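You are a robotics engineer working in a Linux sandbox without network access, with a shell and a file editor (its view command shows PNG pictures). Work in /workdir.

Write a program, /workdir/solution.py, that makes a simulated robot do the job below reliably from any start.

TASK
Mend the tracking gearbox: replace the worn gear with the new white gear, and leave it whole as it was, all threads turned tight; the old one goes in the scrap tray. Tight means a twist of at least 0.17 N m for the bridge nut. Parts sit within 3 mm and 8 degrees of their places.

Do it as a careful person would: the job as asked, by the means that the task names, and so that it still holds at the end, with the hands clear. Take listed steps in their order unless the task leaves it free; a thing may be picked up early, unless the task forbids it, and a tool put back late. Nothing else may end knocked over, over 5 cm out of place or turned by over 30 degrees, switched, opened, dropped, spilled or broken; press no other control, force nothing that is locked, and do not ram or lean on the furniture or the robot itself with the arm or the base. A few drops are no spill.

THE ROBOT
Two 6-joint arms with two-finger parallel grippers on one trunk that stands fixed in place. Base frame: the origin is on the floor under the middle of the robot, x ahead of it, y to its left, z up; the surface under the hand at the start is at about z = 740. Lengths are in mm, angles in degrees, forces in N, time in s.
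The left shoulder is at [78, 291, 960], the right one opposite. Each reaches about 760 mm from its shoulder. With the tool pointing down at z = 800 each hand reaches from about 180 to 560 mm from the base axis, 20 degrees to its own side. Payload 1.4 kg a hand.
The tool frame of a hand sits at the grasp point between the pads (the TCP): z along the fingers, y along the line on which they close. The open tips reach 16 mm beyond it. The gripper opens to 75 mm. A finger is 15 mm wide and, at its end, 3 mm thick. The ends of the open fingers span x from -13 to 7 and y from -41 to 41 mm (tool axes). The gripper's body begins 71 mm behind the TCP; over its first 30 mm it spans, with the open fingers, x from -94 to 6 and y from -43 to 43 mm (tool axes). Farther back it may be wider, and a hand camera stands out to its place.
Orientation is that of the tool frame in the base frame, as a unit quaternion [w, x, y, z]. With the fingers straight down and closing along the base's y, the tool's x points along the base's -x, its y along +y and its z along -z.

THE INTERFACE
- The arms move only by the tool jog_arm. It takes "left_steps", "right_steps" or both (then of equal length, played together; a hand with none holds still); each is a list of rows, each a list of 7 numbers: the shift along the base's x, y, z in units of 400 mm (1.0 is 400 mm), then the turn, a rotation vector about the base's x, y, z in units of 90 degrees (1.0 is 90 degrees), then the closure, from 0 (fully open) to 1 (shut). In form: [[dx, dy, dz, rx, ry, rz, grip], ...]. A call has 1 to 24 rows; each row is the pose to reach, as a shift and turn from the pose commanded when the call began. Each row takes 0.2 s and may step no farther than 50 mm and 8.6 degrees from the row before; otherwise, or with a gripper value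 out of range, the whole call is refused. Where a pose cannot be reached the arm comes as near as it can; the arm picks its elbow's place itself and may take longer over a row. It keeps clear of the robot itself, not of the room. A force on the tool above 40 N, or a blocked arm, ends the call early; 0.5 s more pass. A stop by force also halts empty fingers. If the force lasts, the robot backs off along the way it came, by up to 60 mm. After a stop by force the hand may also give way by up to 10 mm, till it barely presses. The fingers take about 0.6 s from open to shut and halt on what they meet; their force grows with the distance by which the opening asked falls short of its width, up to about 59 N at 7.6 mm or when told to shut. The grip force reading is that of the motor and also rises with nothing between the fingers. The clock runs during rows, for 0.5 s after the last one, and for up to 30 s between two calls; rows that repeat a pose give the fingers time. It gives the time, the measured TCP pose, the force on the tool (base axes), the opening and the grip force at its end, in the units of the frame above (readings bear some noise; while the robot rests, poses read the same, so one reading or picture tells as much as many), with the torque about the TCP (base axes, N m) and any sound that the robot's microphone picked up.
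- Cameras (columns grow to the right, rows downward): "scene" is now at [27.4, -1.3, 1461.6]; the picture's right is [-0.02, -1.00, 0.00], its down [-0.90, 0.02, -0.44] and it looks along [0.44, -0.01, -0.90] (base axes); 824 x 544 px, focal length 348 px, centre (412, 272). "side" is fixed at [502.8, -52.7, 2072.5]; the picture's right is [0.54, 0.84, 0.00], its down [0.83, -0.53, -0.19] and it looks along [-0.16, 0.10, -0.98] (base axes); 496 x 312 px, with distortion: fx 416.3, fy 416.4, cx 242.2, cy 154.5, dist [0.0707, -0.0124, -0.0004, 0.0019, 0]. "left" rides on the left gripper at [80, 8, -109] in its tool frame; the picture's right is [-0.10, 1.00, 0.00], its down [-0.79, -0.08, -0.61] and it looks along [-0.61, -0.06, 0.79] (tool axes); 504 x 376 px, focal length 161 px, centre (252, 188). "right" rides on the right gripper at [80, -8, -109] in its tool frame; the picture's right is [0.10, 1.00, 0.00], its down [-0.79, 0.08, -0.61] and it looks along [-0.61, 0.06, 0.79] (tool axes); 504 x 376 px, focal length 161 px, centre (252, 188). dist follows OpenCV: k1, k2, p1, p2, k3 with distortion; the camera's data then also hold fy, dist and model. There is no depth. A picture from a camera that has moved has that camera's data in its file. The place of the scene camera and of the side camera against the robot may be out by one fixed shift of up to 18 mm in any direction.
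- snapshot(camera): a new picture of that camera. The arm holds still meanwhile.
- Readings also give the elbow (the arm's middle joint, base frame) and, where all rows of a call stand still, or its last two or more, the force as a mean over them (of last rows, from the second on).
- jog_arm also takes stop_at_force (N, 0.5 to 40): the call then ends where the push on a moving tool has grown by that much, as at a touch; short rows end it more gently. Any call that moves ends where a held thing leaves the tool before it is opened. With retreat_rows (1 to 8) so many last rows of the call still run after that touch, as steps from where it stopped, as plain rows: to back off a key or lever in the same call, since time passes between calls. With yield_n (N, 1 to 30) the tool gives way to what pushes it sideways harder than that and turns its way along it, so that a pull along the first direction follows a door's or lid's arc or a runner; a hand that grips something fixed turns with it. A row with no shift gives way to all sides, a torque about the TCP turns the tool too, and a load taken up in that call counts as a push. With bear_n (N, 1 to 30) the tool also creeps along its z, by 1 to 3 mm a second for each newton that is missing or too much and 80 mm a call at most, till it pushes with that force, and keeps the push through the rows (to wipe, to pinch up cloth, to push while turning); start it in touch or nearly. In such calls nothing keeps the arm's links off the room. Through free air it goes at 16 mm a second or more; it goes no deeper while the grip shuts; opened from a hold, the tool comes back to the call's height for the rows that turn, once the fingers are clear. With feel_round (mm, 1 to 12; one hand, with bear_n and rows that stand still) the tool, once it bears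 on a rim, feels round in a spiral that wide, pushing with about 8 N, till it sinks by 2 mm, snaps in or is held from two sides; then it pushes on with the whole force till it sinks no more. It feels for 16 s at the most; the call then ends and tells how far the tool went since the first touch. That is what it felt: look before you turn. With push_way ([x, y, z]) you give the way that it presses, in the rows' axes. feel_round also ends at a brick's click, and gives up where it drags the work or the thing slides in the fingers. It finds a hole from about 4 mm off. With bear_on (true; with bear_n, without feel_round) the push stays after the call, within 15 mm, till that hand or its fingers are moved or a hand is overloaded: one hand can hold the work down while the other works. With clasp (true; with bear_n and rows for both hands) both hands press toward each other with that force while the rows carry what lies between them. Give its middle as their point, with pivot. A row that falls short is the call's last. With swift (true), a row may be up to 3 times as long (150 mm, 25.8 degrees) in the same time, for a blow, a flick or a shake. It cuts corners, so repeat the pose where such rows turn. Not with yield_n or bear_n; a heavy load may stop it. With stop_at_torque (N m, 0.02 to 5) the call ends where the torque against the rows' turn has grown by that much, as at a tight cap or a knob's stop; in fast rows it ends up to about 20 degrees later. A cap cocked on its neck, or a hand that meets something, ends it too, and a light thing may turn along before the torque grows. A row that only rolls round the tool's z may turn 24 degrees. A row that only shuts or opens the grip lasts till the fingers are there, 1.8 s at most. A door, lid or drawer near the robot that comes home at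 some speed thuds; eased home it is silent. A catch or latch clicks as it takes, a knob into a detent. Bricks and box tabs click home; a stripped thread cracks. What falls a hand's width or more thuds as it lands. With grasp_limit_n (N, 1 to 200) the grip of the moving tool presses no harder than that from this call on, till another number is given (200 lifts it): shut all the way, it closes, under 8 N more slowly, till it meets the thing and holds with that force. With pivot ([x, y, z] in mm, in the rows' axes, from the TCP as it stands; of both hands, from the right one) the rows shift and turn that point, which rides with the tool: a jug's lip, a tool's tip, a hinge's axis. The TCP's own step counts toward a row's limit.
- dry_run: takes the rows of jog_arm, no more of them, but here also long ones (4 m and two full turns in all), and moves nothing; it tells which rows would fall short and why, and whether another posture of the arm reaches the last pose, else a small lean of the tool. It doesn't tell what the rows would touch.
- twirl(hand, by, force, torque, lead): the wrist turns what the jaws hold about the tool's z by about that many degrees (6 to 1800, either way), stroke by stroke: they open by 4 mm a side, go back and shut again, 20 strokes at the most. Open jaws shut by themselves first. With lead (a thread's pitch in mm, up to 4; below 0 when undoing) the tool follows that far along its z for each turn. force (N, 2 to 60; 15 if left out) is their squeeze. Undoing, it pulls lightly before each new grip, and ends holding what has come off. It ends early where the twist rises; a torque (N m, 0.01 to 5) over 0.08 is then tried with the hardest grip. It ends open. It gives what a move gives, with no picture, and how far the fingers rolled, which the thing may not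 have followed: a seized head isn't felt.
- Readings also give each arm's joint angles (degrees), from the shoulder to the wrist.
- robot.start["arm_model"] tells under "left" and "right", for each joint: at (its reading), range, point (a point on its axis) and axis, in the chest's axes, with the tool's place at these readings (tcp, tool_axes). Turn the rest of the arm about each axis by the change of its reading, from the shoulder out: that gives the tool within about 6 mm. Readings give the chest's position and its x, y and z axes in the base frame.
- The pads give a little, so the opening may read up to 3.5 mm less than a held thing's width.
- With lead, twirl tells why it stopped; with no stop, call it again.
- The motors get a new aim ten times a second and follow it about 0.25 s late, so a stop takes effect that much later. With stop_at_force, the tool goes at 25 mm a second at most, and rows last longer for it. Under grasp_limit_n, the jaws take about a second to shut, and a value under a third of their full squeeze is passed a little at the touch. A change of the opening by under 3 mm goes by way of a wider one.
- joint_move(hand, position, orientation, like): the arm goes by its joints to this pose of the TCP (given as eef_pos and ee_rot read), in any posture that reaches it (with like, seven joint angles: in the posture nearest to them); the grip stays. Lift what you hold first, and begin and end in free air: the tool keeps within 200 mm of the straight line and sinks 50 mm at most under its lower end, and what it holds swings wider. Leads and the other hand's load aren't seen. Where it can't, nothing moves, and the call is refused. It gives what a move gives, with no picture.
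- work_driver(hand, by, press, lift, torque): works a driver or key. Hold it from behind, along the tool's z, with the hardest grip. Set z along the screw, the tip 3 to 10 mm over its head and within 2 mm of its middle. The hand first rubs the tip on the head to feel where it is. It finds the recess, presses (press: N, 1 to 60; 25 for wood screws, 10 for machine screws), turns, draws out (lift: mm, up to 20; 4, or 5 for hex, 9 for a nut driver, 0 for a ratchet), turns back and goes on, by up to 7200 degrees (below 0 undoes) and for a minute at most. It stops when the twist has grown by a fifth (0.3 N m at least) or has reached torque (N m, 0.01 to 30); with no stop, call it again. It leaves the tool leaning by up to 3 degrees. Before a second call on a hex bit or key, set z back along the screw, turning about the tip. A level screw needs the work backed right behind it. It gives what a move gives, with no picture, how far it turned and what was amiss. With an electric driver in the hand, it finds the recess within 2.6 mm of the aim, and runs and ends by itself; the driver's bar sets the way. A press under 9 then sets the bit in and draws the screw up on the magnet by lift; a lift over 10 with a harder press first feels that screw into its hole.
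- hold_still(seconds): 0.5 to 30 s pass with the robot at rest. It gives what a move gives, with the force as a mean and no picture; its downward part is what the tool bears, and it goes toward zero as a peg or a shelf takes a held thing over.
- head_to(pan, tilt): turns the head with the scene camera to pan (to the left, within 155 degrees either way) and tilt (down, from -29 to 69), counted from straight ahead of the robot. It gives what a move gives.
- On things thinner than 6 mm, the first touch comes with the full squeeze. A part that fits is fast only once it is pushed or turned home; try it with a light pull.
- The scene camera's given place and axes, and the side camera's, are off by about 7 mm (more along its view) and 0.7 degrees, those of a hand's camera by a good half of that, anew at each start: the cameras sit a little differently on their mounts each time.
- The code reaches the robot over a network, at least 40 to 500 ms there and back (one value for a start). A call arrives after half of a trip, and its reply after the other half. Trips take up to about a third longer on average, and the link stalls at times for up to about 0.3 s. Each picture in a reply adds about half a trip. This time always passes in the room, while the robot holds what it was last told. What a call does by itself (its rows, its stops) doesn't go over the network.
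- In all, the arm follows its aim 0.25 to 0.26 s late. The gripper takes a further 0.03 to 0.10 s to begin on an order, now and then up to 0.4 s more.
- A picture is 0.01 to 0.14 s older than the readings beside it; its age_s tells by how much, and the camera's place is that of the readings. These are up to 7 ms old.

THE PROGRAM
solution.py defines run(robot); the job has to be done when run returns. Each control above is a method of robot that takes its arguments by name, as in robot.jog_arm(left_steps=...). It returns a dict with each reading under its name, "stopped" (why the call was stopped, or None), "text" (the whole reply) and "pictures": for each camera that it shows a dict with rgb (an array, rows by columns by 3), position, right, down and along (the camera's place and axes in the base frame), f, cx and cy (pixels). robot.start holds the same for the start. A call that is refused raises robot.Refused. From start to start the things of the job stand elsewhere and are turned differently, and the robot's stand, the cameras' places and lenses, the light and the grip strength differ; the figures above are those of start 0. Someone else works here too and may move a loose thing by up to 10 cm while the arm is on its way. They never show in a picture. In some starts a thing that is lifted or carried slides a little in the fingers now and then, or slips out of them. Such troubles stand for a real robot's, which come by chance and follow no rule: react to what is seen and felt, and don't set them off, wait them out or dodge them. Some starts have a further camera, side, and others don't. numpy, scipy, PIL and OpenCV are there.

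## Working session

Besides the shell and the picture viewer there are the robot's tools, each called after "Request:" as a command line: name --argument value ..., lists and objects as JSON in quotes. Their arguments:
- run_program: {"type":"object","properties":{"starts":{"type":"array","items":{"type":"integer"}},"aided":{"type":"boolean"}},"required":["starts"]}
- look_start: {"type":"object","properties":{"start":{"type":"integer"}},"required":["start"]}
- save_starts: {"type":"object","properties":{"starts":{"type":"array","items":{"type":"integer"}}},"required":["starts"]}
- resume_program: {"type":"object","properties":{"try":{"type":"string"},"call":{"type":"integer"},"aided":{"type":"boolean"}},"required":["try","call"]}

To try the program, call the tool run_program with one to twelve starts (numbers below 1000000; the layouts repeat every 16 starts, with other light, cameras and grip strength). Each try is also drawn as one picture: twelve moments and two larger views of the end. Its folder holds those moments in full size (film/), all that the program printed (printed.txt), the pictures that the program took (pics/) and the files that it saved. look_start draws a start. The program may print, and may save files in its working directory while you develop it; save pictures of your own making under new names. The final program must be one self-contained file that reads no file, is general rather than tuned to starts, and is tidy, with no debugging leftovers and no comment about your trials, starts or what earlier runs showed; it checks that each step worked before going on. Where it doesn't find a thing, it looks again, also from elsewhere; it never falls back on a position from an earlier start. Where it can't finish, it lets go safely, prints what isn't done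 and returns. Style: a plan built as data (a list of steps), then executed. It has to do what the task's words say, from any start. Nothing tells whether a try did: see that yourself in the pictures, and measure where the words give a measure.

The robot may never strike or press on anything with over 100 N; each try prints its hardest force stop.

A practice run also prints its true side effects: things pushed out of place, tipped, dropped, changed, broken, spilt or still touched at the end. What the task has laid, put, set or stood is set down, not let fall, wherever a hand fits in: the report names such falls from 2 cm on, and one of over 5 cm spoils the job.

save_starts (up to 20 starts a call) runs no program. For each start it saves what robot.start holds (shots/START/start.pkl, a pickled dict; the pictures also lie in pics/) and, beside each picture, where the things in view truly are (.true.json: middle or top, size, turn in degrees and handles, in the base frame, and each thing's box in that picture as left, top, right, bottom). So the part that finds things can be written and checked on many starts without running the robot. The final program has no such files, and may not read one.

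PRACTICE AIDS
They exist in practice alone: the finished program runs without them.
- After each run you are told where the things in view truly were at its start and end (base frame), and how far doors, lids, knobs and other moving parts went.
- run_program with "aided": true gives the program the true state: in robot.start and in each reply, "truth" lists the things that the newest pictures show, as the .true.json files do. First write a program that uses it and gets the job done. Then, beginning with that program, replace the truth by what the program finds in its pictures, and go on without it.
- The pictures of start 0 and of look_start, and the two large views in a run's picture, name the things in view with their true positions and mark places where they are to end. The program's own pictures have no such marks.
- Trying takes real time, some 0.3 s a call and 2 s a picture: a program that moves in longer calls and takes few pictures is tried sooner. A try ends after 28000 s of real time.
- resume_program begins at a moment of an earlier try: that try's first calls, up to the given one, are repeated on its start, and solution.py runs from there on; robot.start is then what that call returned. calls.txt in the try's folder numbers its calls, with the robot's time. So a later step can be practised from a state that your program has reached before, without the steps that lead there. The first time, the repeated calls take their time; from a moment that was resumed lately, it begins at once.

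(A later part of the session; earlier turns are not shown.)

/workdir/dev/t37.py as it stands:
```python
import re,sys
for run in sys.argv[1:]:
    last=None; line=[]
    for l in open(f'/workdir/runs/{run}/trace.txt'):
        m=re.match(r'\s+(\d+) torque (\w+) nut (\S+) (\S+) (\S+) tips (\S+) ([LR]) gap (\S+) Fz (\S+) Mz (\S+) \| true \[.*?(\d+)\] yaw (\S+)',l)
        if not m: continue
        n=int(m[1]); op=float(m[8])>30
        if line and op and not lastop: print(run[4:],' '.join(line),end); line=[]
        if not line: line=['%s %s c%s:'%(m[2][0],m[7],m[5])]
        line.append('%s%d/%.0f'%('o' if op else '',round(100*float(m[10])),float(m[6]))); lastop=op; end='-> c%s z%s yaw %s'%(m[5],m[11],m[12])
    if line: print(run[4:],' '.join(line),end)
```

View /workdir/pics/z.png

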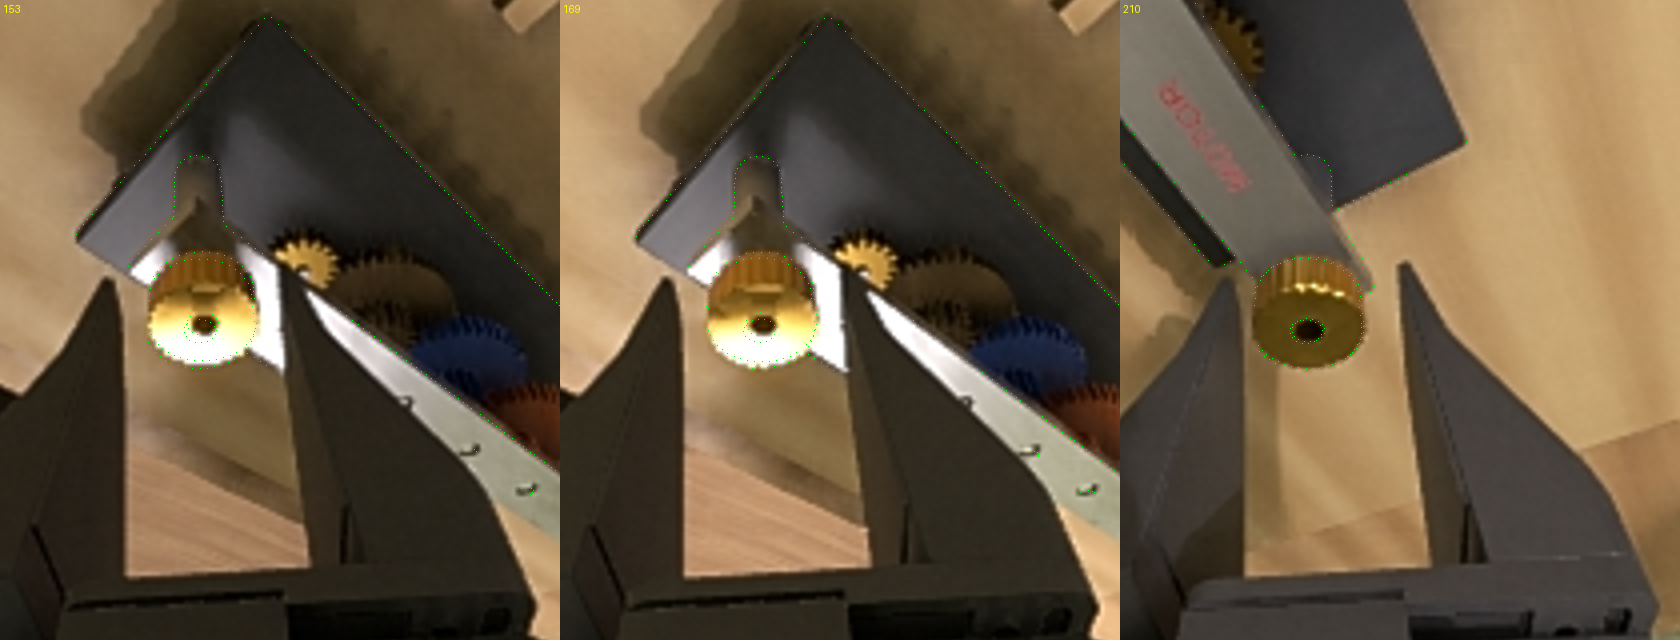

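```bash
cd /workdir/runs; cat > /tmp/onpin.py <<'E'
import re,glob,numpy as np
rows=[]
for f in glob.glob('0[12][0-9]_start*/trace.txt'):
    if int(f[:3])<16: continue
    for l in open(f):
        m=re.match(r'\s+(\d+) on pin (.*?) ([\d.]+) \[(.*?)\] .*true \[(.*?)\] yaw',l)
        if m:
            d=[float(x) for x in m[4].split()]; t=[float(x) for x in m[5].split()]
            rows.append((f,int(m[1]),m[2],float(m[3]),d[2],t[2]))
for kind,base in (('nut',84.4),('plate',74),('white',42),('blue',51),('orange',60)):
    R=[r for r in rows if kind in r[2]]
    a=np.array([(r[3],r[4]-(r[5]-base)) for r in R])
    print(kind,len(R))
    for lo,hi in((0,.45),(.45,.55),(.55,.65),(.65,.75),(.75,.85),(.85,1.01)):
        s=a[(a[:,0]>=lo)&(a[:,0]<hi),1]
        if len(s): print('  share',lo,hi,len(s),'mean %.2f sd %.2f min %.1f max %.1f'%(s.mean(),s.std(),s.min(),s.max()))
E
python3 /tmp/onpin.py; cd ../dev; timeout 300 python3 t37.py 020_start51 020_start52 020_start59 020_start49 020_start50 020_start54 020_start55 020_start56 020_start57 020_start61 020_start62 020_start63 | cut -c1-230
```

```text
nut 2369
  share 0 0.45 21 mean 1.40 sd 11.49 min -2.3 max 52.7
  share 0.45 0.55 30 mean -1.38 sd 1.24 min -3.1 max 1.0
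  share 0.55 0.65 94 mean 0.04 sd 0.87 min -2.8 max 1.5
  share 0.65 0.75 298 mean 0.16 sd 0.44 min -1.1 max 1.2
  share 0.75 0.85 477 mean 0.01 sd 0.39 min -1.0 max 2.7
  share 0.85 1.01 1449 mean -0.01 sd 0.37 min -1.4 max 1.2
plate 33
  share 0.85 1.01 33 mean 0.71 sd 0.57 min 0.1 max 1.9
white 33
  share 0.75 0.85 1 mean 0.60 sd 0.00 min 0.6 max 0.6
  share 0.85 1.01 32 mean 0.45 sd 0.48 min -0.6 max 1.3
blue 33
  share 0.85 1.01 33 mean -0.18 sd 0.58 min -1.4 max 1.0
orange 33
  share 0.75 0.85 7 mean -0.07 sd 0.45 min -0.8 max 0.4
  share 0.85 1.01 26 mean -0.08 sd 0.42 min -0.8 max 0.8
start51 l L c0.4: o6/7 o8/5 8/5 10/5 7/6 8/6 4/6 7/6 7/6 7/5 4/6 8/5 7/5 5/6 11/5 -> c0.08 z84 yaw -74
start51 l L c0.06: o5/7 o2/7 7/6 7/6 11/6 22/6 31/6 33/6 39/6 -> c-0.06 z84 yaw -117
start51 r L c3.64: o3/-4 o8/7 4/7 10/7 5/7 6/7 9/7 7/7 8/6 4/7 7/7 5/7 8/7 -> c3.38 z88 yaw 28
start51 r L c0.4: o-1/-2 o3/5 6/5 10/5 6/5 7/6 10/6 9/6 5/5 10/6 10/6 10/5 5/5 6/6 7/5 7/5 -> c0.14 z85 yaw -57
start51 r L c0.11: o5/2 o2/6 10/6 4/6 3/6 10/6 11/6 18/6 20/6 27/6 33/6 37/6 -> c-0.07 z84 yaw -123
start52 l L c0.4: o4/8 o4/3 o6/5 8/6 7/6 6/6 8/6 10/6 6/6 7/6 4/6 4/6 10/6 9/6 5/6 8/6 -> c0.09 z84 yaw -72
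start52 l L c0.06: o3/7 o3/4 2/4 10/4 17/4 8/4 23/4 26/4 33/4 32/4 43/4 -> c-0.08 z84 yaw -122
start52 r L c0.4: o5/1 o2/4 6/4 7/4 6/4 2/4 6/4 3/4 8/4 8/4 7/4 5/4 2/4 5/4 2/4 -> c0.08 z85 yaw -58
start52 r L c0.06: o5/3 o5/4 11/4 6/4 8/4 12/4 23/4 27/4 32/4 34/4 37/4 -> c-0.1 z84 yaw -111
start59 l L c0.45: o6/4 o2/7 o4/9 o4/3 o3/7 o5/6 9/6 6/7 3/6 6/6 8/6 7/6 7/6 9/6 8/6 9/6 7/6 6/6 -> c0.16 z85 yaw 4
start59 l L c0.14: o2/5 o4/7 8/7 10/7 8/7 8/7 10/7 13/7 15/7 18/7 20/7 22/7 31/7 37/7 -> c-0.07 z84 yaw -72
start59 r R c0.4: o4/-1 o1/7 8/7 4/7 6/6 9/7 8/7 11/7 10/7 6/6 10/7 6/6 7/6 2/6 1/6 -> c0.09 z84 yaw -10
start59 r R c0.06: o2/-0 o4/8 o3/5 10/5 13/5 11/5 16/5 14/5 24/5 25/5 34/5 38/5 -> c-0.06 z84 yaw -57
start49 l L c0.45: o1/6 o0/8 o2/7 o3/6 2/6 11/6 7/6 8/6 7/6 4/6 7/5 10/5 6/5 6/5 6/5 5/5 6/5 -> c0.14 z85 yaw 130
start49 l L c0.11: o0/1 o1/8 o4/5 9/5 7/5 8/5 8/5 11/5 17/4 20/4 28/4 31/4 40/4 -> c-0.07 z84 yaw 64
start49 r R c0.4: o4/6 o4/6 4/7 11/6 5/6 7/6 8/6 7/6 6/6 7/6 9/6 9/6 6/6 15/6 9/6 8/6 -> c0.07 z84 yaw 71
start49 r R c0.05: o3/5 o1/6 10/6 5/6 11/6 16/6 17/5 25/6 30/6 35/6 -> c-0.06 z84 yaw 30
start50 l L c0.4: o3/7 o1/5 6/4 7/5 6/5 2/4 9/4 2/4 6/4 6/4 6/4 8/4 5/5 2/5 5/5 -> c0.08 z84 yaw -50
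start50 l L c0.06: o1/5 o3/7 o6/6 5/6 7/6 9/6 18/6 26/6 26/6 31/6 39/6 -> c-0.07 z84 yaw -96
start50 r R c0.4: o-1/8 o6/4 6/4 5/4 10/4 5/5 7/4 6/4 7/4 7/4 6/4 7/4 8/4 9/4 5/4 -> c0.08 z84 yaw 72
start50 r R c0.06: o6/5 o1/8 o2/5 9/5 9/5 12/5 16/5 24/5 22/5 29/5 37/5 -> c-0.06 z84 yaw 31
start54 l L c0.4: o7/6 o6/5 4/6 7/5 5/5 9/5 5/5 6/5 4/5 6/5 7/5 4/5 7/5 10/5 5/5 -> c0.08 z85 yaw -66
start54 l L c0.06: o5/5 o1/7 o3/5 7/4 6/4 9/4 12/5 18/4 20/4 22/4 28/4 29/4 35/4 40/4 -> c-0.1 z84 yaw -119
start54 r R c0.4: o2/9 o3/6 9/7 8/6 4/6 7/6 4/6 5/7 9/6 7/6 7/6 9/6 5/6 7/6 5/6 -> c0.08 z84 yaw 59
start54 r R c0.06: o-1/1 o4/5 4/7 11/7 8/7 9/7 24/7 33/8 39/7 -> c-0.06 z84 yaw 15
start55 l L c0.4: o3/6 o5/4 10/4 7/4 6/4 7/4 8/4 7/4 7/4 5/4 4/4 8/4 8/4 5/4 4/4 -> c0.09 z85 yaw -82
start55 l L c0.06: o4/4 o3/4 5/4 4/3 16/4 12/4 17/4 26/4 29/4 35/4 39/4 -> c-0.08 z84 yaw -130
start55 r L c0.4: o0/8 o2/6 6/6 6/6 5/6 7/6 4/6 4/6 7/6 9/6 5/6 13/6 5/6 4/6 8/6 4/6 -> c0.07 z84 yaw -45
start55 r L c0.05: o4/7 o7/5 5/5 10/5 14/5 17/5 16/5 22/5 26/5 35/5 39/5 -> c-0.08 z84 yaw -91
start56 l L c0.4: o2/6 o4/6 6/6 7/6 3/6 9/6 7/6 11/6 6/6 9/6 9/6 7/5 9/5 7/5 7/5 -> c0.08 z84 yaw -74
start56 l L c0.06: o5/5 o3/5 10/5 10/5 12/5 19/5 26/5 36/5 39/5 -> c-0.06 z84 yaw -118
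start56 r L c0.4: o-3/6 o0/5 6/5 12/5 4/5 9/5 8/5 8/5 7/5 4/5 7/5 9/5 14/5 5/5 7/5 11/5 8/5 2/5 9/5 6/5 7/5 7/5 8/5 3/5 -> c0.07 z84 yaw -35
start56 r L c0.06: o1/7 o2/6 7/6 10/6 12/6 13/6 13/6 13/6 12/6 18/6 24/6 27/6 34/6 38/6 -> c-0.08 z84 yaw -85
start57 l L c0.45: o3/4 o0/6 9/6 6/6 5/6 6/6 5/6 8/6 5/6 6/6 5/6 5/6 4/6 4/6 5/6 -> c0.14 z85 yaw -38
start57 l L c0.11: o-2/4 o4/7 o4/6 7/6 8/6 5/6 12/6 9/6 15/6 20/6 27/6 26/6 32/6 37/6 -> c-0.09 z84 yaw -108
start57 r R c0.4: o6/5 o4/8 o2/7 o7/4 6/4 4/4 4/4 10/4 6/4 2/4 2/4 9/4 8/4 9/4 3/4 5/4 -> c0.11 z85 yaw 64
start57 r R c0.08: o7/3 o1/7 7/7 8/7 9/7 16/7 19/7 23/7 28/7 32/7 35/7 42/7 -> c-0.07 z84 yaw 8
start61 l L c0.4: o2/5 o4/6 8/6 9/6 11/6 10/6 6/6 7/6 3/6 6/6 10/6 3/6 8/6 6/6 9/6 -> c0.08 z84 yaw -56
start61 l L c0.06: o1/5 o1/5 8/5 8/5 11/5 12/5 15/5 17/5 26/5 30/5 36/5 -> c-0.07 z84 yaw -102
start61 r R c0.4: o2/6 o4/6 7/6 5/6 7/6 5/6 7/6 6/6 9/6 7/6 8/6 6/6 10/6 8/6 6/6 -> c0.08 z84 yaw 59
start61 r R c0.06: o3/6 o2/6 11/6 12/6 9/6 18/6 21/6 20/6 27/6 35/6 42/6 -> c-0.07 z84 yaw 13
start62 l L c0.45: o0/6 o3/6 8/5 6/5 5/6 9/5 6/5 8/5 7/5 5/5 4/5 6/5 7/5 9/5 9/5 -> c0.13 z85 yaw -57
start62 l L c0.1: o3/6 o5/5 4/4 7/4 4/4 11/4 10/4 15/4 24/4 31/4 38/4 -> c-0.07 z84 yaw -119
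start62 r R c0.4: o2/7 o3/7 9/6 6/6 9/6 5/6 4/6 6/6 5/6 5/6 9/6 6/6 7/6 7/6 7/6 -> c0.08 z84 yaw 53
start62 r R c0.05: o2/5 o4/7 o2/6 9/6 11/6 16/6 19/6 24/6 30/6 36/6 41/6 -> c-0.06 z84 yaw 12
start63 l L c0.4: o3/5 o4/8 o2/5 1/5 9/5 3/5 10/5 9/5 6/4 7/4 6/4 6/4 5/4 7/4 0/4 3/4 -> c0.09 z85 yaw -51
start63 l L c0.06: o2/5 o2/6 7/6 9/6 11/6 13/6 13/6 16/6 19/6 22/6 29/6 35/6 37/6 -> c-0.09 z84 yaw -102
start63 r R c0.4: o5/5 o4/8 o4/6 9/5 6/5 5/5 8/5 5/5 6/5 7/5 6/5 8/5 8/4 7/4 7/4 7/4 -> c0.08 z84 yaw 70
start63 r R c0.06: o4/6 o1/3 o6/8 o2/3 o2/5 12/5 10/5 10/6 21/6 21/6 31/5 35/5 -> c-0.04 z84 yaw 32
```

```bash
cd /workdir/runs; cat >> /tmp/onpin.py <<'E'
print()
for r in rows:
    if 'nut' in r[2] and r[3]>.55 and abs(r[4]-(r[5]-84.4))>1.4: print(r)
print()
from collections import Counter
print(Counter((r[0],r[2]) for r in rows if 'nut' in r[2] and r[3]<.55))
E
python3 /tmp/onpin.py | sed -n '17,60p'; grep -n "stroke right nut 3.6\|stroke right nut 3.7" 020_start51/trace.txt; grep -n "False" 020_*/trace.txt | grep stroke | cut -c1-150
```

```text
  share 0.85 1.01 26 mean -0.08 sd 0.42 min -0.8 max 0.8

('018_start44/trace.txt', 154, 'left nut', 0.6, 2.1, 88.0)
('020_start49/trace.txt', 153, 'left nut', 0.57, 2.7, 89.0)
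('020_start49/trace.txt', 157, 'left nut', 0.6, 3.2, 90.0)
('020_start49/trace.txt', 161, 'left nut', 0.63, 3.7, 90.0)
('020_start49/trace.txt', 169, 'left nut', 0.6, 2.8, 90.0)
('020_start49/trace.txt', 183, 'left nut', 0.57, 4.1, 90.0)
('020_start49/trace.txt', 517, 'left nut', 0.57, 4.1, 90.0)
('020_start51/trace.txt', 154, 'right nut', 0.76, 8.3, 90.0)
('020_start51/trace.txt', 725, 'right nut', 0.58, 7.1, 90.0)

Counter({('020_start49/trace.txt', 'left nut'): 15, ('016_start33/trace.txt', 'left nut'): 13, ('016_start53/trace.txt', 'left nut'): 13, ('020_start51/trace.txt', 'right nut'): 3, ('018_start36/trace.txt', 'right nut'): 2, ('019_start36/trace.txt', 'right nut'): 2, ('018_start19/trace.txt', 'right nut'): 1, ('018_start27/trace.txt', 'right nut'): 1, ('018_start35/trace.txt', 'right nut'): 1})
63:  95 stroke right nut 3.65 True tips 4.94 L gap 23.6 Fz -1 Mz -0.09 | true [   0 -105   88] yaw -23 tilt 0 err [-0.  0.  0.] mytilt 0.0
566:  761 stroke right nut 3.68 True tips 2.96 L gap 23.9 Fz 0 Mz 0.06 | true [  -3 -104   88] yaw 148 tilt 0 err [ 3.  -1.   0.1] mytilt 0.0
571:  766 stroke right nut 3.64 False tips 0.33 L gap 23.9 Fz -0 Mz -0.14 | true [  -3 -105   88] yaw 134 tilt 0 err [3. 0. 0.] mytilt 0.0
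020_start51/trace.txt:571:  766 stroke right nut 3.64 False tips 0.33 L gap 23.9 Fz -0 Mz -0.14 | true [  -3 -105   88] yaw 134 tilt 0 err [3. 0. 0.] 
```

```bash
cd /workdir; cat dev/src/d_hand.py
```

```text
# ---------------------------------------------------------------- arms

class Chain:
    """The kinematics of one arm, as its motors read them."""
    JOINTS = [0, 1, 3, 4, 5, 6]

    def __init__(self, start, side):
        model, chest = start["arm_model"][side], np.array(start["chest position"])
        self.zero = np.radians(model["at"])[self.JOINTS]
        self.low, self.high = np.radians(model["range"])[self.JOINTS].T
        self.points = np.array(model["point"])[self.JOINTS] + chest
        self.axes = np.array(model["axis"])[self.JOINTS]
        self.axes /= np.linalg.norm(self.axes, axis=1)[:, None]
        self.tool = pose(turn(turn_of(np.array(model["tool_axes"]).T)), np.array(model["tcp"]) + chest)

    def forward(self, joints):
        """The tool's pose, its Jacobian and a point on each joint's axis."""
        frame, points, axes = np.eye(4), [], []
        for point, axis, angle in zip(self.points, self.axes, joints - self.zero):
            points.append(frame[:3, :3] @ point + frame[:3, 3])
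            axes.append(frame[:3, :3] @ axis)
            rotation = turn(axis * angle)
            frame = frame @ pose(rotation, point - rotation @ point)
        frame, points, axes = frame @ self.tool, np.array(points), np.array(axes)
        return frame, np.vstack([np.cross(axes, frame[:3, 3] - points).T, axes.T]), points

    def backward(self, target, joints=None):
        """Joint angles that reach the target, or None; without a start, those with the elbow up."""
        if joints is None:
            wrist = apply(target, WRIST) - self.points[0]
            bearing = np.arctan2(wrist[1], wrist[0])
            roll = (heading(target) - bearing + np.pi) % (2 * np.pi) - np.pi
            joints = np.array([bearing * self.axes[0, 2], 0.6, 1.4, 0.9, np.pi / 2, -roll * self.axes[0, 2]])
        weights = np.repeat([1.0, 200.0], 3)
        for _ in range(25):
            frame, jacobian, _ = self.forward(joints)
            miss = weights * np.r_[target[:3, 3] - frame[:3, 3],
                                   cv2.Rodrigues(target[:3, :3] @ frame[:3, :3].T)[0].ravel()]
            if np.linalg.norm(miss) < 0.02:
                return joints
            jacobian = jacobian * weights[:, None]
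            step = np.linalg.solve(jacobian.T @ jacobian + 4 * np.eye(6), jacobian.T @ miss)
            joints = np.clip(joints + step / max(1, np.abs(step).max() / 0.4), self.low, self.high)
        return None

    def room(self, joints):
        """How far the joints are from their ends, and the elbow from stretching, in degrees."""
        return np.degrees(min((joints - self.low).min(), (self.high - joints).min(), joints[2] - np.radians(25)))


class Truing:
    """Learns from pictures how far the tool truly lies from where the motors read it.

    A Kalman filter over the weights of a linear model: a motion of the gearbox,
    joint offsets, sag, play, fixed shifts and turns of the tool, and a last term
    that holds only near the present pose.
    """
    WORLD = np.sqrt(spread(18, 0.6))
    LINKS = ((1.3, 1, 2), (1.0, 2, 3), (0.45, 3, 4), (1.1, 5, 6))  # kg, midway between two points

    def __init__(self, chain):
        self.chain = chain
        self.centre = np.zeros(3)
        self.weights = np.zeros(self.terms(chain.zero, np.zeros(6))[1].shape[1])
        self.doubt = np.eye(len(self.weights))

    def terms(self, joints, play):
        frame, jacobian, points = self.chain.forward(joints)
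        ends = np.vstack([points, frame[:3, 3]])
        load = np.zeros(6)
        for mass, first, second in self.LINKS:
            lever = (ends[first] + ends[second]) / 2 - points
            load[:first + 1] -= 0.00981 * mass * np.sum(jacobian[3:].T * np.cross(lever, UP), 1)[:first + 1]
        per_degree = np.radians(jacobian)
        return frame, np.hstack([
            carry(frame[:3, 3] - self.centre) @ self.WORLD,
            per_degree * 1.2,
            per_degree * load * (0, 0.05, 0.1, 0.5, 1.0, 0),
            per_degree * play * (0.15, 0.04, 0.04, 0.08, 0.1, 0.1),
            per_degree * np.sin(joints) * 0.4,
            per_degree * np.cos(joints) * 0.4,
            np.eye(6)[:, 3:] * np.radians(2.5),
            np.kron(np.eye(2), frame[:3, :3]) @ np.sqrt(spread(1, 1)),
            np.sqrt(spread(0.4, 0.15))])

    def pose(self, joints, play):
        frame, terms = self.terms(joints, play)
        return moved(frame, terms @ self.weights)

    def covariance(self, joints, play):
        terms = self.terms(joints, play)[1]
        return terms @ self.doubt @ terms.T

    def wander(self, angle):
        """Forgets the local term as the joints move on."""
        keep = np.ones(len(self.weights))
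        keep[-6:] = np.exp(-angle / np.radians(8))
        self.weights *= keep
        self.doubt = self.doubt * np.outer(keep, keep) + np.diag(1 - keep ** 2)

    def unsettle(self, mm, degrees):
        """Allows for the gearbox having slid and turned on the board."""
        self.doubt[:6, :6] += spread((mm, mm, 0), (0, 0, degrees)) / np.diag(self.WORLD) ** 2

    def learn(self, joints, play, seen, noise):
        frame, terms = self.terms(joints, play)
        gain = self.doubt @ terms.T @ np.linalg.inv(terms @ self.doubt @ terms.T + noise)
        self.weights += gain @ (difference(seen, frame) - terms @ self.weights)
        self.doubt -= gain @ terms @ self.doubt


class Hand:
    """One arm with its gripper and camera. Its poses are true ones, in the gearbox's world."""
    FRICTION = np.radians([0.17, 0.55, 0.45, 0.25, 0.28, 0.26])  # how far each joint trails its command
    PACE = np.radians([3, 1.5, 3, 5, 9, 14])  # how far each may move in a row without swinging past
    OPEN = 75.0

    def __init__(self, robot, side):
        self.robot, self.side = robot, side
        self.sign = 1 if side == "left" else -1
        self.chain = Chain(robot.start, side)
        self.truing = Truing(self.chain)
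        axes = np.array([[-0.0976 * self.sign, -0.7875, -0.6087], [0.9952, -0.0770 * self.sign, -0.0598 * self.sign],
                         [0, -0.6117, 0.7911]])
        self.mount = pose(turn(turn_of(axes)), (80, 8 * self.sign, -109.3))
        self.play = np.zeros(6)
        self.closure = 0.0
        self.landings = 0
        self.joints = self.chain.zero
        self.note(robot.start)
        self.command = self.chain.forward(self.joints)[0]

    def note(self, reply):
        """Takes in the readings; the position, being read more finely, refines the joint angles."""
        self.reply = reply
        joints = np.radians(reply[self.side + "_joint angles"])[Chain.JOINTS]
        frame, jacobian, _ = self.chain.forward(joints)
        reach = jacobian[:3]
        miss = np.array(reply[self.side + "_eef_pos"]) - frame[:3, 3]
        joints = joints + reach.T @ np.linalg.solve(reach @ reach.T + 1e4 * np.eye(3), miss)
        self.truing.wander(np.abs(joints - self.joints).max())
        self.joints = joints
        self.gap = reply[self.side + "_finger_gap"]
        self.torque, self.load = reply[self.side + "_moment"][2], -reply[self.side + "_force"][2]

    @property
    def tool(self):
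        return self.truing.pose(self.joints, self.play)

    @property
    def camera(self):
        return self.tool @ self.mount

    def joints_for(self, target, start):
        """The readings at which the tool, coming from the start, truly has the target's pose; or None."""
        joints, error = start, difference(self.tool, self.chain.forward(self.joints)[0])
        origin = self.joints if start is None else start
        for _ in range(2):
            joints = self.chain.backward(moved(target, -error), joints)
            if joints is None:
                return None
            play = np.where(np.abs(joints - origin) > np.radians(0.2), np.sign(joints - origin), self.play)
            error = self.truing.terms(joints, play)[1] @ self.truing.weights
        return self.chain.backward(moved(target, -error), joints)

    def goal_for(self, target, start):
        joints = self.joints_for(target, start)
        if joints is None:
            raise Trouble(f"the {self.side} hand cannot reach that far")
        return joints

    def settle(self):
        """Waits until the arm has come to rest."""
        for _ in range(8):
            before = np.array(self.reply[self.side + "_eef_pos"])
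            self.note(self.robot.hold_still(seconds=0.5))
            if np.linalg.norm(self.reply[self.side + "_eef_pos"] - before) < 0.35:
                return

    def row(self, frame, closure):
        return [*(difference(frame, self.command) / np.repeat([400, np.pi / 2], 3)), closure]

    def send(self, rows, **options):
        """Plays rows of (commanded pose, closure); tells whether all of them ran."""
        longest = np.array([45, np.radians(8.4)]) * (3 if options.get("swift") else 1)
        steps, last = [], self.command
        for frame, closure in rows:
            way = difference(frame, last)
            count = int(np.max(np.linalg.norm(way.reshape(2, 3), axis=1) / longest)) + 1
            steps += [(moved(last, way * k / count), closure) for k in range(1, count + 1)]
            last = frame
        for k in range(0, len(steps), 24):
            batch = steps[k:k + 24]
            reply = self.robot.jog_arm(**{self.side + "_steps": [self.row(*step) for step in batch]}, **options)
            self.note(reply)
            self.command, self.closure = batch[-1]
            if reply["stopped"] or "out of reach" in reply["text"]:
                self.command, self.landings = self.chain.forward(self.joints)[0], 0
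                return False
        return True

    def follow(self, path, touching=False, **options):
        """Takes the joints along a path, leading each by its friction. A number in it sets the fingers' gap.

        Unless the hand is touching something, where it lands corrects what is known of its command.
        """
        anchor, lead, frame, closure, rows = self.joints, np.zeros(6), self.command, self.closure, []
        for item in path:
            if np.isscalar(item):
                closure = 1 - item / self.OPEN
            else:
                goal, moving = item, np.abs(item - anchor) > np.radians(0.06)
                lead, anchor = np.where(moving, np.sign(item - anchor), lead), np.where(moving, item, anchor)
                frame = self.chain.forward(np.clip(item + lead * self.FRICTION,
                                                   self.chain.low + 0.01, self.chain.high - 0.01))[0]
            rows.append((frame, closure))
        self.play = np.where(lead != 0, lead, self.play)
        done = self.send(rows, **options)
        if done and not touching and lead.any():
            self.settle()
            self.landings += 1
            miss = difference(self.chain.forward(self.joints)[0], self.chain.forward(goal)[0])
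            miss[2] = min(miss[2], 5)  # more may be something under the hand
            self.command = moved(self.command, miss * max(1 / (self.landings + 0.2), 0.25))
        return done

    def line(self, target, step=30.0, start=None):
        """A joint path on which the tool goes straight to the target, step mm a row."""
        joints = self.joints if start is None else start
        here = self.chain.forward(joints)[0]
        way = difference(self.chain.forward(self.goal_for(target, joints))[0], here)
        count = int(max(np.linalg.norm(way[:3]) / step, np.linalg.norm(way[3:]) / np.radians(7))) + 1
        path = []
        for k in range(1, count + 1):
            joints = self.chain.backward(moved(here, way * k / count), joints)
            if joints is None:
                raise Trouble(f"the {self.side} hand cannot go straight there")
            path.append(joints)
        return path

    def sweep(self, start, goal):
        """A path that is straight in the joints, and so within reach, but raised where it would sag below its ends."""
        count = 1
        while True:
            path = [start + (goal - start) * k / count for k in range(count + 1)]
            frames = [self.chain.forward(joints)[0] for joints in path]
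            steps = np.array([difference(b, a) for a, b in zip(frames, frames[1:])])
            over = max(np.linalg.norm(steps[:, :3], axis=1).max() / 36,
                       np.linalg.norm(steps[:, 3:], axis=1).max() / np.radians(7.4))
            if over <= 1:
                break
            count = int(count * over) + 1
        for k, frame in enumerate(frames):
            sag = min(frames[0][2, 3], frames[-1][2, 3]) - frame[2, 3]
            raised = self.chain.backward(shift(z=sag) @ frame, path[k]) if sag > 1 else None
            path[k] = path[k] if raised is None else raised
        return path[1:]

    def glide(self, target, step=30.0, **options):
        return self.follow(self.line(target, step), **options)

    def rise(self, height, step=10.0):
        """Goes straight up to the height, or as nearly so as the arm can."""
        up = shift(z=height - self.tool[2, 3])
        if up[2, 3] > 4:
            try:
                self.glide(up @ self.tool, step)
            except Trouble:
                self.send([(up @ self.command, self.closure)])

    def travel(self, target, height):
        """Goes up to the height, over and down to the target."""
        above = shift(z=max(0, height - target[2, 3])) @ target
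        goal = self.goal_for(above, None)
        self.rise(height)
        path = self.sweep(self.joints, goal)
        if above[2, 3] > target[2, 3]:
            path += self.line(target, 20, goal)
        if not self.follow(path):
            raise Trouble(f"the {self.side} hand did not get there ({self.reply['stopped'] or 'out of reach'})")

    def miss(self, target, lever):
        """How far the tool is from a pose, in mm; height counts little, yaw as at the end of a lever."""
        return np.linalg.norm(difference(target, self.tool) * (1, 1, 0.4, 0, 0, lever))

    def home_in(self, target, lever, tolerance):
        """Comes down onto a pose until it lands within the tolerance.

        Each joint comes from the same side every time, so that its friction acts alike.
        """
        for attempt in range(5):
            if self.miss(target, lever) < tolerance:
                return
            if attempt > 1 and self.tool[2, 3] > target[2, 3] + 6:
                raise Trouble(f"something is in the way of the {self.side} hand")
            goal = self.goal_for(target, self.joints)
            way = goal - self.goal_for(shift(z=8) @ target, goal)
            start = goal - np.where(way < np.radians(-0.03), -1, 1) * np.maximum(np.abs(way), np.radians(0.4))
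            goal = self.goal_for(target, start)
            self.landings = 0
            self.follow([start + (goal - start) * share for share in (0, 0, 0, 0.3, 0.6, 0.85, 1)])
            self.say("home", difference(self.tool, target))

    def path(self, targets):
        """A joint path through poses that lie close together."""
        path = [self.joints]
        for target in targets:
            path.append(self.goal_for(target, path[-1]))
        return path[1:]

    def paced(self, path):
        """The joint path in rows that start and stop gently, at a speed which the arm follows closely."""
        times = np.r_[0, np.cumsum(np.abs(np.diff(path, axis=0) / self.PACE).max(1))]
        share = np.linspace(0, 1, int(times[-1]) + 3)
        moments = times[-1] * (share - 0.11 * np.sin(2 * np.pi * share))
        return list(np.transpose([np.interp(moments, times, angles) for angles in np.transpose(path)]))

    def room_at(self, target):
        """How freely the arm takes this pose, in degrees to its nearest limit."""
        joints = self.chain.backward(target)
        if joints is not None:
            error = self.truing.terms(joints, self.play)[1] @ self.truing.weights
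            joints = self.chain.backward(moved(target, -error), joints)
        return -1 if joints is None else self.chain.room(joints)

    def meets_body(self, target):
        """Asks the robot whether the arm, coming down to this pose, would meet its own body."""
        read = moved(target, np.r_[-4, 0, -8, 0, 0, 0] - difference(self.tool, self.chain.forward(self.joints)[0]))
        rows = [self.row(frame, self.closure) for frame in (shift(z=140) @ read, read)]
        return "body" in self.robot.dry_run(**{self.side + "_steps": rows})["text"]

    def bearing(self, place):
        """The direction from the shoulder to a place, in degrees."""
        return np.degrees(np.arctan2(*(place[:3, 3] - self.chain.points[0])[1::-1]))

    def reach(self, place):
        """The level distance from the shoulder to a place."""
        return np.linalg.norm((place[:3, 3] - self.chain.points[0])[:2])

    def picture(self):
        view = View(self.robot.snapshot(camera=self.side)["pictures"][self.side])
        view.hide(hand_hulls(self.gap), inverse(self.mount))
        return view
```

```bash
cd /workdir/runs; sed -n 535,582p 020_start51/trace.txt | grep -v " true  " | cut -c1-190; sed -n 98,112p 020_start51/trace.txt | grep -v " true  " | cut -c1-190
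```

```text
  722 reach right nut [0.2 0.3 0.2 0.1 0.2 0.2] L gap 37.2 Fz 2 Mz -0.06 | true [  -3 -104   90] yaw -95 tilt 0 err [ 3.  -1.   0.4] mytilt 0.0
  724 swung right nut tips 8.59 [ 0.5 -0.2  1.  -0.1 -0.2  0.4] L gap 37.2 Fz -1 Mz 0.02 | true [  -3 -104   90] yaw -95 tilt 0 err [ 3.  -1.   0.4] mytilt 0.0
  725 on pin right nut 0.58 [ 0.1  0.   7.1 -0.  -0.   0. ] L gap 37.2 Fz -1 Mz 0.02 | true [  -3 -104   90] yaw -95 tilt 0 err [ 3.  -1.   0.4] mytilt 0.0
  728 swung right nut tips 7.98 [-0.1 -1.3  0.4 -0.2  0.1 -0.3] L gap 37.2 Fz -1 Mz -0.07 | true [  -3 -104   90] yaw -95 tilt 0 err [ 3.  -1.   0.4] mytilt 0.0
  729 on pin right nut 0.67 [-0.1  0.   5.7  0.  -0.  -0. ] L gap 37.2 Fz -1 Mz -0.07 | true [  -3 -104   90] yaw -95 tilt 0 err [ 3.  -1.   0.4] mytilt 0.0
  730 stroke right nut 5.67 True tips 6.88 L gap 23.9 Fz -0 Mz 0.10 | true [  -3 -104   90] yaw 145 tilt 0 err [ 3.  -1.   0.1] mytilt 0.0
  734 swung right nut tips 7.83 [-0.3 -1.2  0.6 -0.2  0.1 -0.2] L gap 37.8 Fz -1 Mz -0.03 | true [  -3 -104   90] yaw 145 tilt 0 err [ 3.  -1.   0.1] mytilt 0.0
  735 on pin right nut 0.67 [-0.1  0.   5.5  0.  -0.   0. ] L gap 37.8 Fz -1 Mz -0.03 | true [  -3 -104   90] yaw 145 tilt 0 err [ 3.  -1.   0.1] mytilt 0.0
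  736 stroke right nut 5.34 True tips 5.33 L gap 23.9 Fz -0 Mz 0.11 | true [  -3 -104   90] yaw 26 tilt 0 err [ 3.  -1.  -0.3] mytilt 0.0
  739 swung right nut tips 6.58 [ 0.6  0.2 -0.3  0.  -0.3 -0.2] L gap 37.8 Fz 0 Mz -0.09 | true [  -3 -104   90] yaw 26 tilt 0 err [ 3.  -1.  -0.3] mytilt 0.0
  740 on pin right nut 0.67 [-0.1  0.   5.1  0.  -0.   0. ] L gap 37.8 Fz 0 Mz -0.09 | true [  -3 -104   90] yaw 26 tilt 0 err [ 3.  -1.  -0.3] mytilt 0.0
  741 stroke right nut 5.01 True tips 5.97 L gap 23.9 Fz 0 Mz 0.08 | true [  -3 -104   89] yaw -94 tilt 0 err [ 3.  -1.   0.4] mytilt 0.0
  744 swung right nut tips 6.92 [ 0.8 -1.   0.4 -0.2 -0.2 -0.3] L gap 37.8 Fz 1 Mz -0.02 | true [  -3 -104   89] yaw -94 tilt 0 err [ 3.  -1.   0.4] mytilt 0.0
  745 on pin right nut 0.66 [-0.   0.   4.9  0.  -0.  -0. ] L gap 37.8 Fz 1 Mz -0.02 | true [  -3 -104   89] yaw -94 tilt 0 err [ 3.  -1.   0.4] mytilt 0.0
  746 stroke right nut 4.68 True tips 5.29 L gap 23.9 Fz 0 Mz 0.07 | true [  -3 -104   89] yaw 147 tilt 0 err [ 3.  -1.   0.1] mytilt 0.0
  749 swung right nut tips 5.61 [-0.2 -0.  -0.6  0.2  0.  -0.1] L gap 37.8 Fz -1 Mz -0.06 | true [  -3 -104   89] yaw 147 tilt 0 err [ 3.  -1.   0.1] mytilt 0.0
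  750 on pin right nut 0.65 [-0.1  0.   4.6  0.  -0.   0. ] L gap 37.8 Fz -1 Mz -0.06 | true [  -3 -104   89] yaw 147 tilt 0 err [ 3.  -1.   0.1] mytilt 0.0
  751 stroke right nut 4.34 True tips 2.56 L gap 23.9 Fz -0 Mz 0.09 | true [  -3 -104   89] yaw 28 tilt 0 err [ 3.  -1.  -0.3] mytilt 0.0
  754 swung right nut tips 6.44 [-0.7 -0.   0.6 -0.2  0.2 -0. ] L gap 38.1 Fz -1 Mz -0.04 | true [  -3 -104   89] yaw 28 tilt 0 err [ 3.  -1.  -0.3] mytilt 0.0
  755 on pin right nut 0.68 [-0.1  0.   4.3  0.  -0.  -0. ] L gap 38.1 Fz -1 Mz -0.04 | true [  -3 -104   89] yaw 28 tilt 0 err [ 3.  -1.  -0.3] mytilt 0.0
  756 stroke right nut 4.01 True tips 5.61 L gap 23.9 Fz 0 Mz 0.09 | true [  -3 -105   88] yaw -92 tilt 0 err [3.  0.  0.4] mytilt 0.0
  759 swung right nut tips 6.22 [ 0.1 -0.3  0.6  0.2 -0.1 -0.2] L gap 37.8 Fz -1 Mz -0.03 | true [  -3 -104   88] yaw -92 tilt 0 err [ 3.  -1.   0.4] mytilt 0.0
  760 on pin right nut 0.67 [-0.1  0.1  3.9  0.   0.  -0. ] L gap 37.8 Fz -1 Mz -0.03 | true [  -3 -104   88] yaw -92 tilt 0 err [ 3.  -1.   0.4] mytilt 0.0
  761 stroke right nut 3.68 True tips 2.96 L gap 23.9 Fz 0 Mz 0.06 | true [  -3 -104   88] yaw 148 tilt 0 err [ 3.  -1.   0.1] mytilt 0.0
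  764 swung right nut tips 5.67 [ 0.5 -0.9  0.4 -0.2  0.1  0. ] L gap 38.1 Fz -1 Mz -0.04 | true [  -3 -104   88] yaw 148 tilt 0 err [ 3.  -1.   0.1] mytilt 0.0
  765 on pin right nut 0.72 [-0.1  0.   3.7  0.  -0.   0. ] L gap 38.1 Fz -1 Mz -0.04 | true [  -3 -104   88] yaw 148 tilt 0 err [ 3.  -1.   0.1] mytilt 0.0
   NOTE 766 stopped in row 10 (left hand): the torque grew by the amount asked; the commanded pose is now the measured one
  766 stroke right nut 3.64 False tips 0.33 L gap 23.9 Fz -0 Mz -0.14 | true [  -3 -105   88] yaw 134 tilt 0 err [3. 0. 0.] mytilt 0.0
  768 swung right nut tips 8.47 [ 1.  -0.6  3.3 -0.2 -0.4  0.4] L gap 38.1 Fz -1 Mz -0.03 | true [  -3 -105   88] yaw 134 tilt 0 err [3. 0. 0.] mytilt 0.0
  769 on pin right nut 0.67 [-0.1  0.1  3.4  0.   0.   0. ] L gap 38.1 Fz -1 Mz -0.03 | true [  -3 -105   88] yaw 134 tilt 0 err [3. 0. 0.] mytilt 0.0
  771 torque right nut 56.0 56.41 3.64 tips -3.68 L gap 38.1 Fz 0 Mz 0.03 | true [  -3 -105   88] yaw 134 tilt 0 err [3. 0. 0.] mytilt 0.0
  773 torque right nut 52.0 51.84 3.64 tips 6.75 L gap 38.1 Fz -0 Mz 0.08 | true [  -3 -105   88] yaw 134 tilt 0 err [3. 0. 0.] mytilt 0.0
  775 torque right nut 48.0 47.9 3.64 tips 6.53 L gap 23.9 Fz 0 Mz 0.04 | true [  -3 -105   88] yaw 129 tilt 0 err [3. 0. 0.] mytilt 0.0
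  776 torque right nut 38.0 38.3 3.63 tips 6.55 L gap 23.9 Fz -0 Mz 0.10 | true [  -3 -105   88] yaw 120 tilt 0 err [3. 0. 0.] mytilt 0.0
  777 torque right nut 28.0 27.85 3.6 tips 6.78 L gap 23.9 Fz 0 Mz 0.05 | true [  -3 -105   88] yaw 109 tilt 0 err [ 3.  0. -0.] mytilt 0.0
  778 torque right nut 18.0 17.85 3.57 tips 6.59 L gap 23.9 Fz 1 Mz 0.06 | true [  -3 -105   88] yaw 99 tilt 0 err [ 3.  0. -0.] mytilt 0.0
  779 torque right nut 8.0 7.78 3.54 tips 6.76 L gap 23.9 Fz -1 Mz 0.09 | true [  -3 -105   88] yaw 89 tilt 0 err [ 3.   0.  -0.1] mytilt 0.0
  780 torque right nut -2.0 -1.99 3.51 tips 6.61 L gap 23.9 Fz -0 Mz 0.07 | true [  -3 -105   88] yaw 79 tilt 0 err [ 3.   0.  -0.1] mytilt 0.0
  139 swung right nut tips 7.54 [ 0.2 -0.2 -0.  -0.1 -0.   0.1] L gap 37.8 Fz -1 Mz 0.02 | true [  -1 -105   90] yaw 137 tilt 0 err [1.  0.  0.4] mytilt 0.0
  140 on pin right nut 0.57 [-0.   0.   5.9 -0.   0.  -0. ] L gap 37.8 Fz -1 Mz 0.02 | true [  -1 -105   90] yaw 137 tilt 0 err [1.  0.  0.4] mytilt 0.0
  141 stroke right nut 6.32 True tips 6.83 L gap 23.2 Fz 0 Mz -0.11 | true [  -1 -105   90] yaw -164 tilt 0 err [1.  0.  0.4] mytilt 0.0
  142 pull right nut 0.85 L gap 23.2 Fz -6 Mz -0.01 | true [  -1 -105   90] yaw -164 tilt 0 err [1.  0.5 1.2] mytilt 0.5
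  143 pull right nut 0.39 groped L gap 23.2 Fz -2 Mz -0.02 | true [  -1 -105   90] yaw -164 tilt 0 err [0.5 0.3 0.7] mytilt 0.5
  146 swung right nut tips 8.07 [ 0.3 -0.5  0.5 -0.1 -0.   0. ] L gap 37.5 Fz -0 Mz 0.03 | true [  -1 -105   90] yaw -165 tilt 0 err [1.  0.  0.4] mytilt 0.0
  147 on pin right nut 0.47 [ 0.   0.1  6.1 -0.  -0.  -0. ] L gap 37.5 Fz -0 Mz 0.03 | true [  -1 -105   90] yaw -165 tilt 0 err [1.  0.  0.4] mytilt 0.0
  148 stroke right nut 6.48 True tips 7.98 L gap 23.2 Fz 2 Mz -0.06 | true [  -1 -105   90] yaw -106 tilt 0 err [1.  0.  0.4] mytilt 0.0
  149 pull right nut 1.32 L gap 23.2 Fz -6 Mz 0.05 | true [  -1 -105   90] yaw -105 tilt 0 err [1.4 0.9 1.7] mytilt 0.3
  150 pull right nut 0.76 groped L gap 23.2 Fz -3 Mz 0.00 | true [  -2 -105   90] yaw -106 tilt 0 err [1.5 0.6 1.1] mytilt 0.7
  153 swung right nut tips 8.22 [-0.3 -0.   0.7 -0.1  0.  -0.1] L gap 37.2 Fz -0 Mz 0.00 | true [  -2 -105   90] yaw -106 tilt 0 err [2.  0.  0.4] mytilt 0.0
  154 on pin right nut 0.76 [ 0.   0.   8.3 -0.   0.  -0. ] L gap 37.2 Fz -0 Mz 0.00 | true [  -2 -105   90] yaw -106 tilt 0 err [2.  0.  0.4] mytilt 0.0
```

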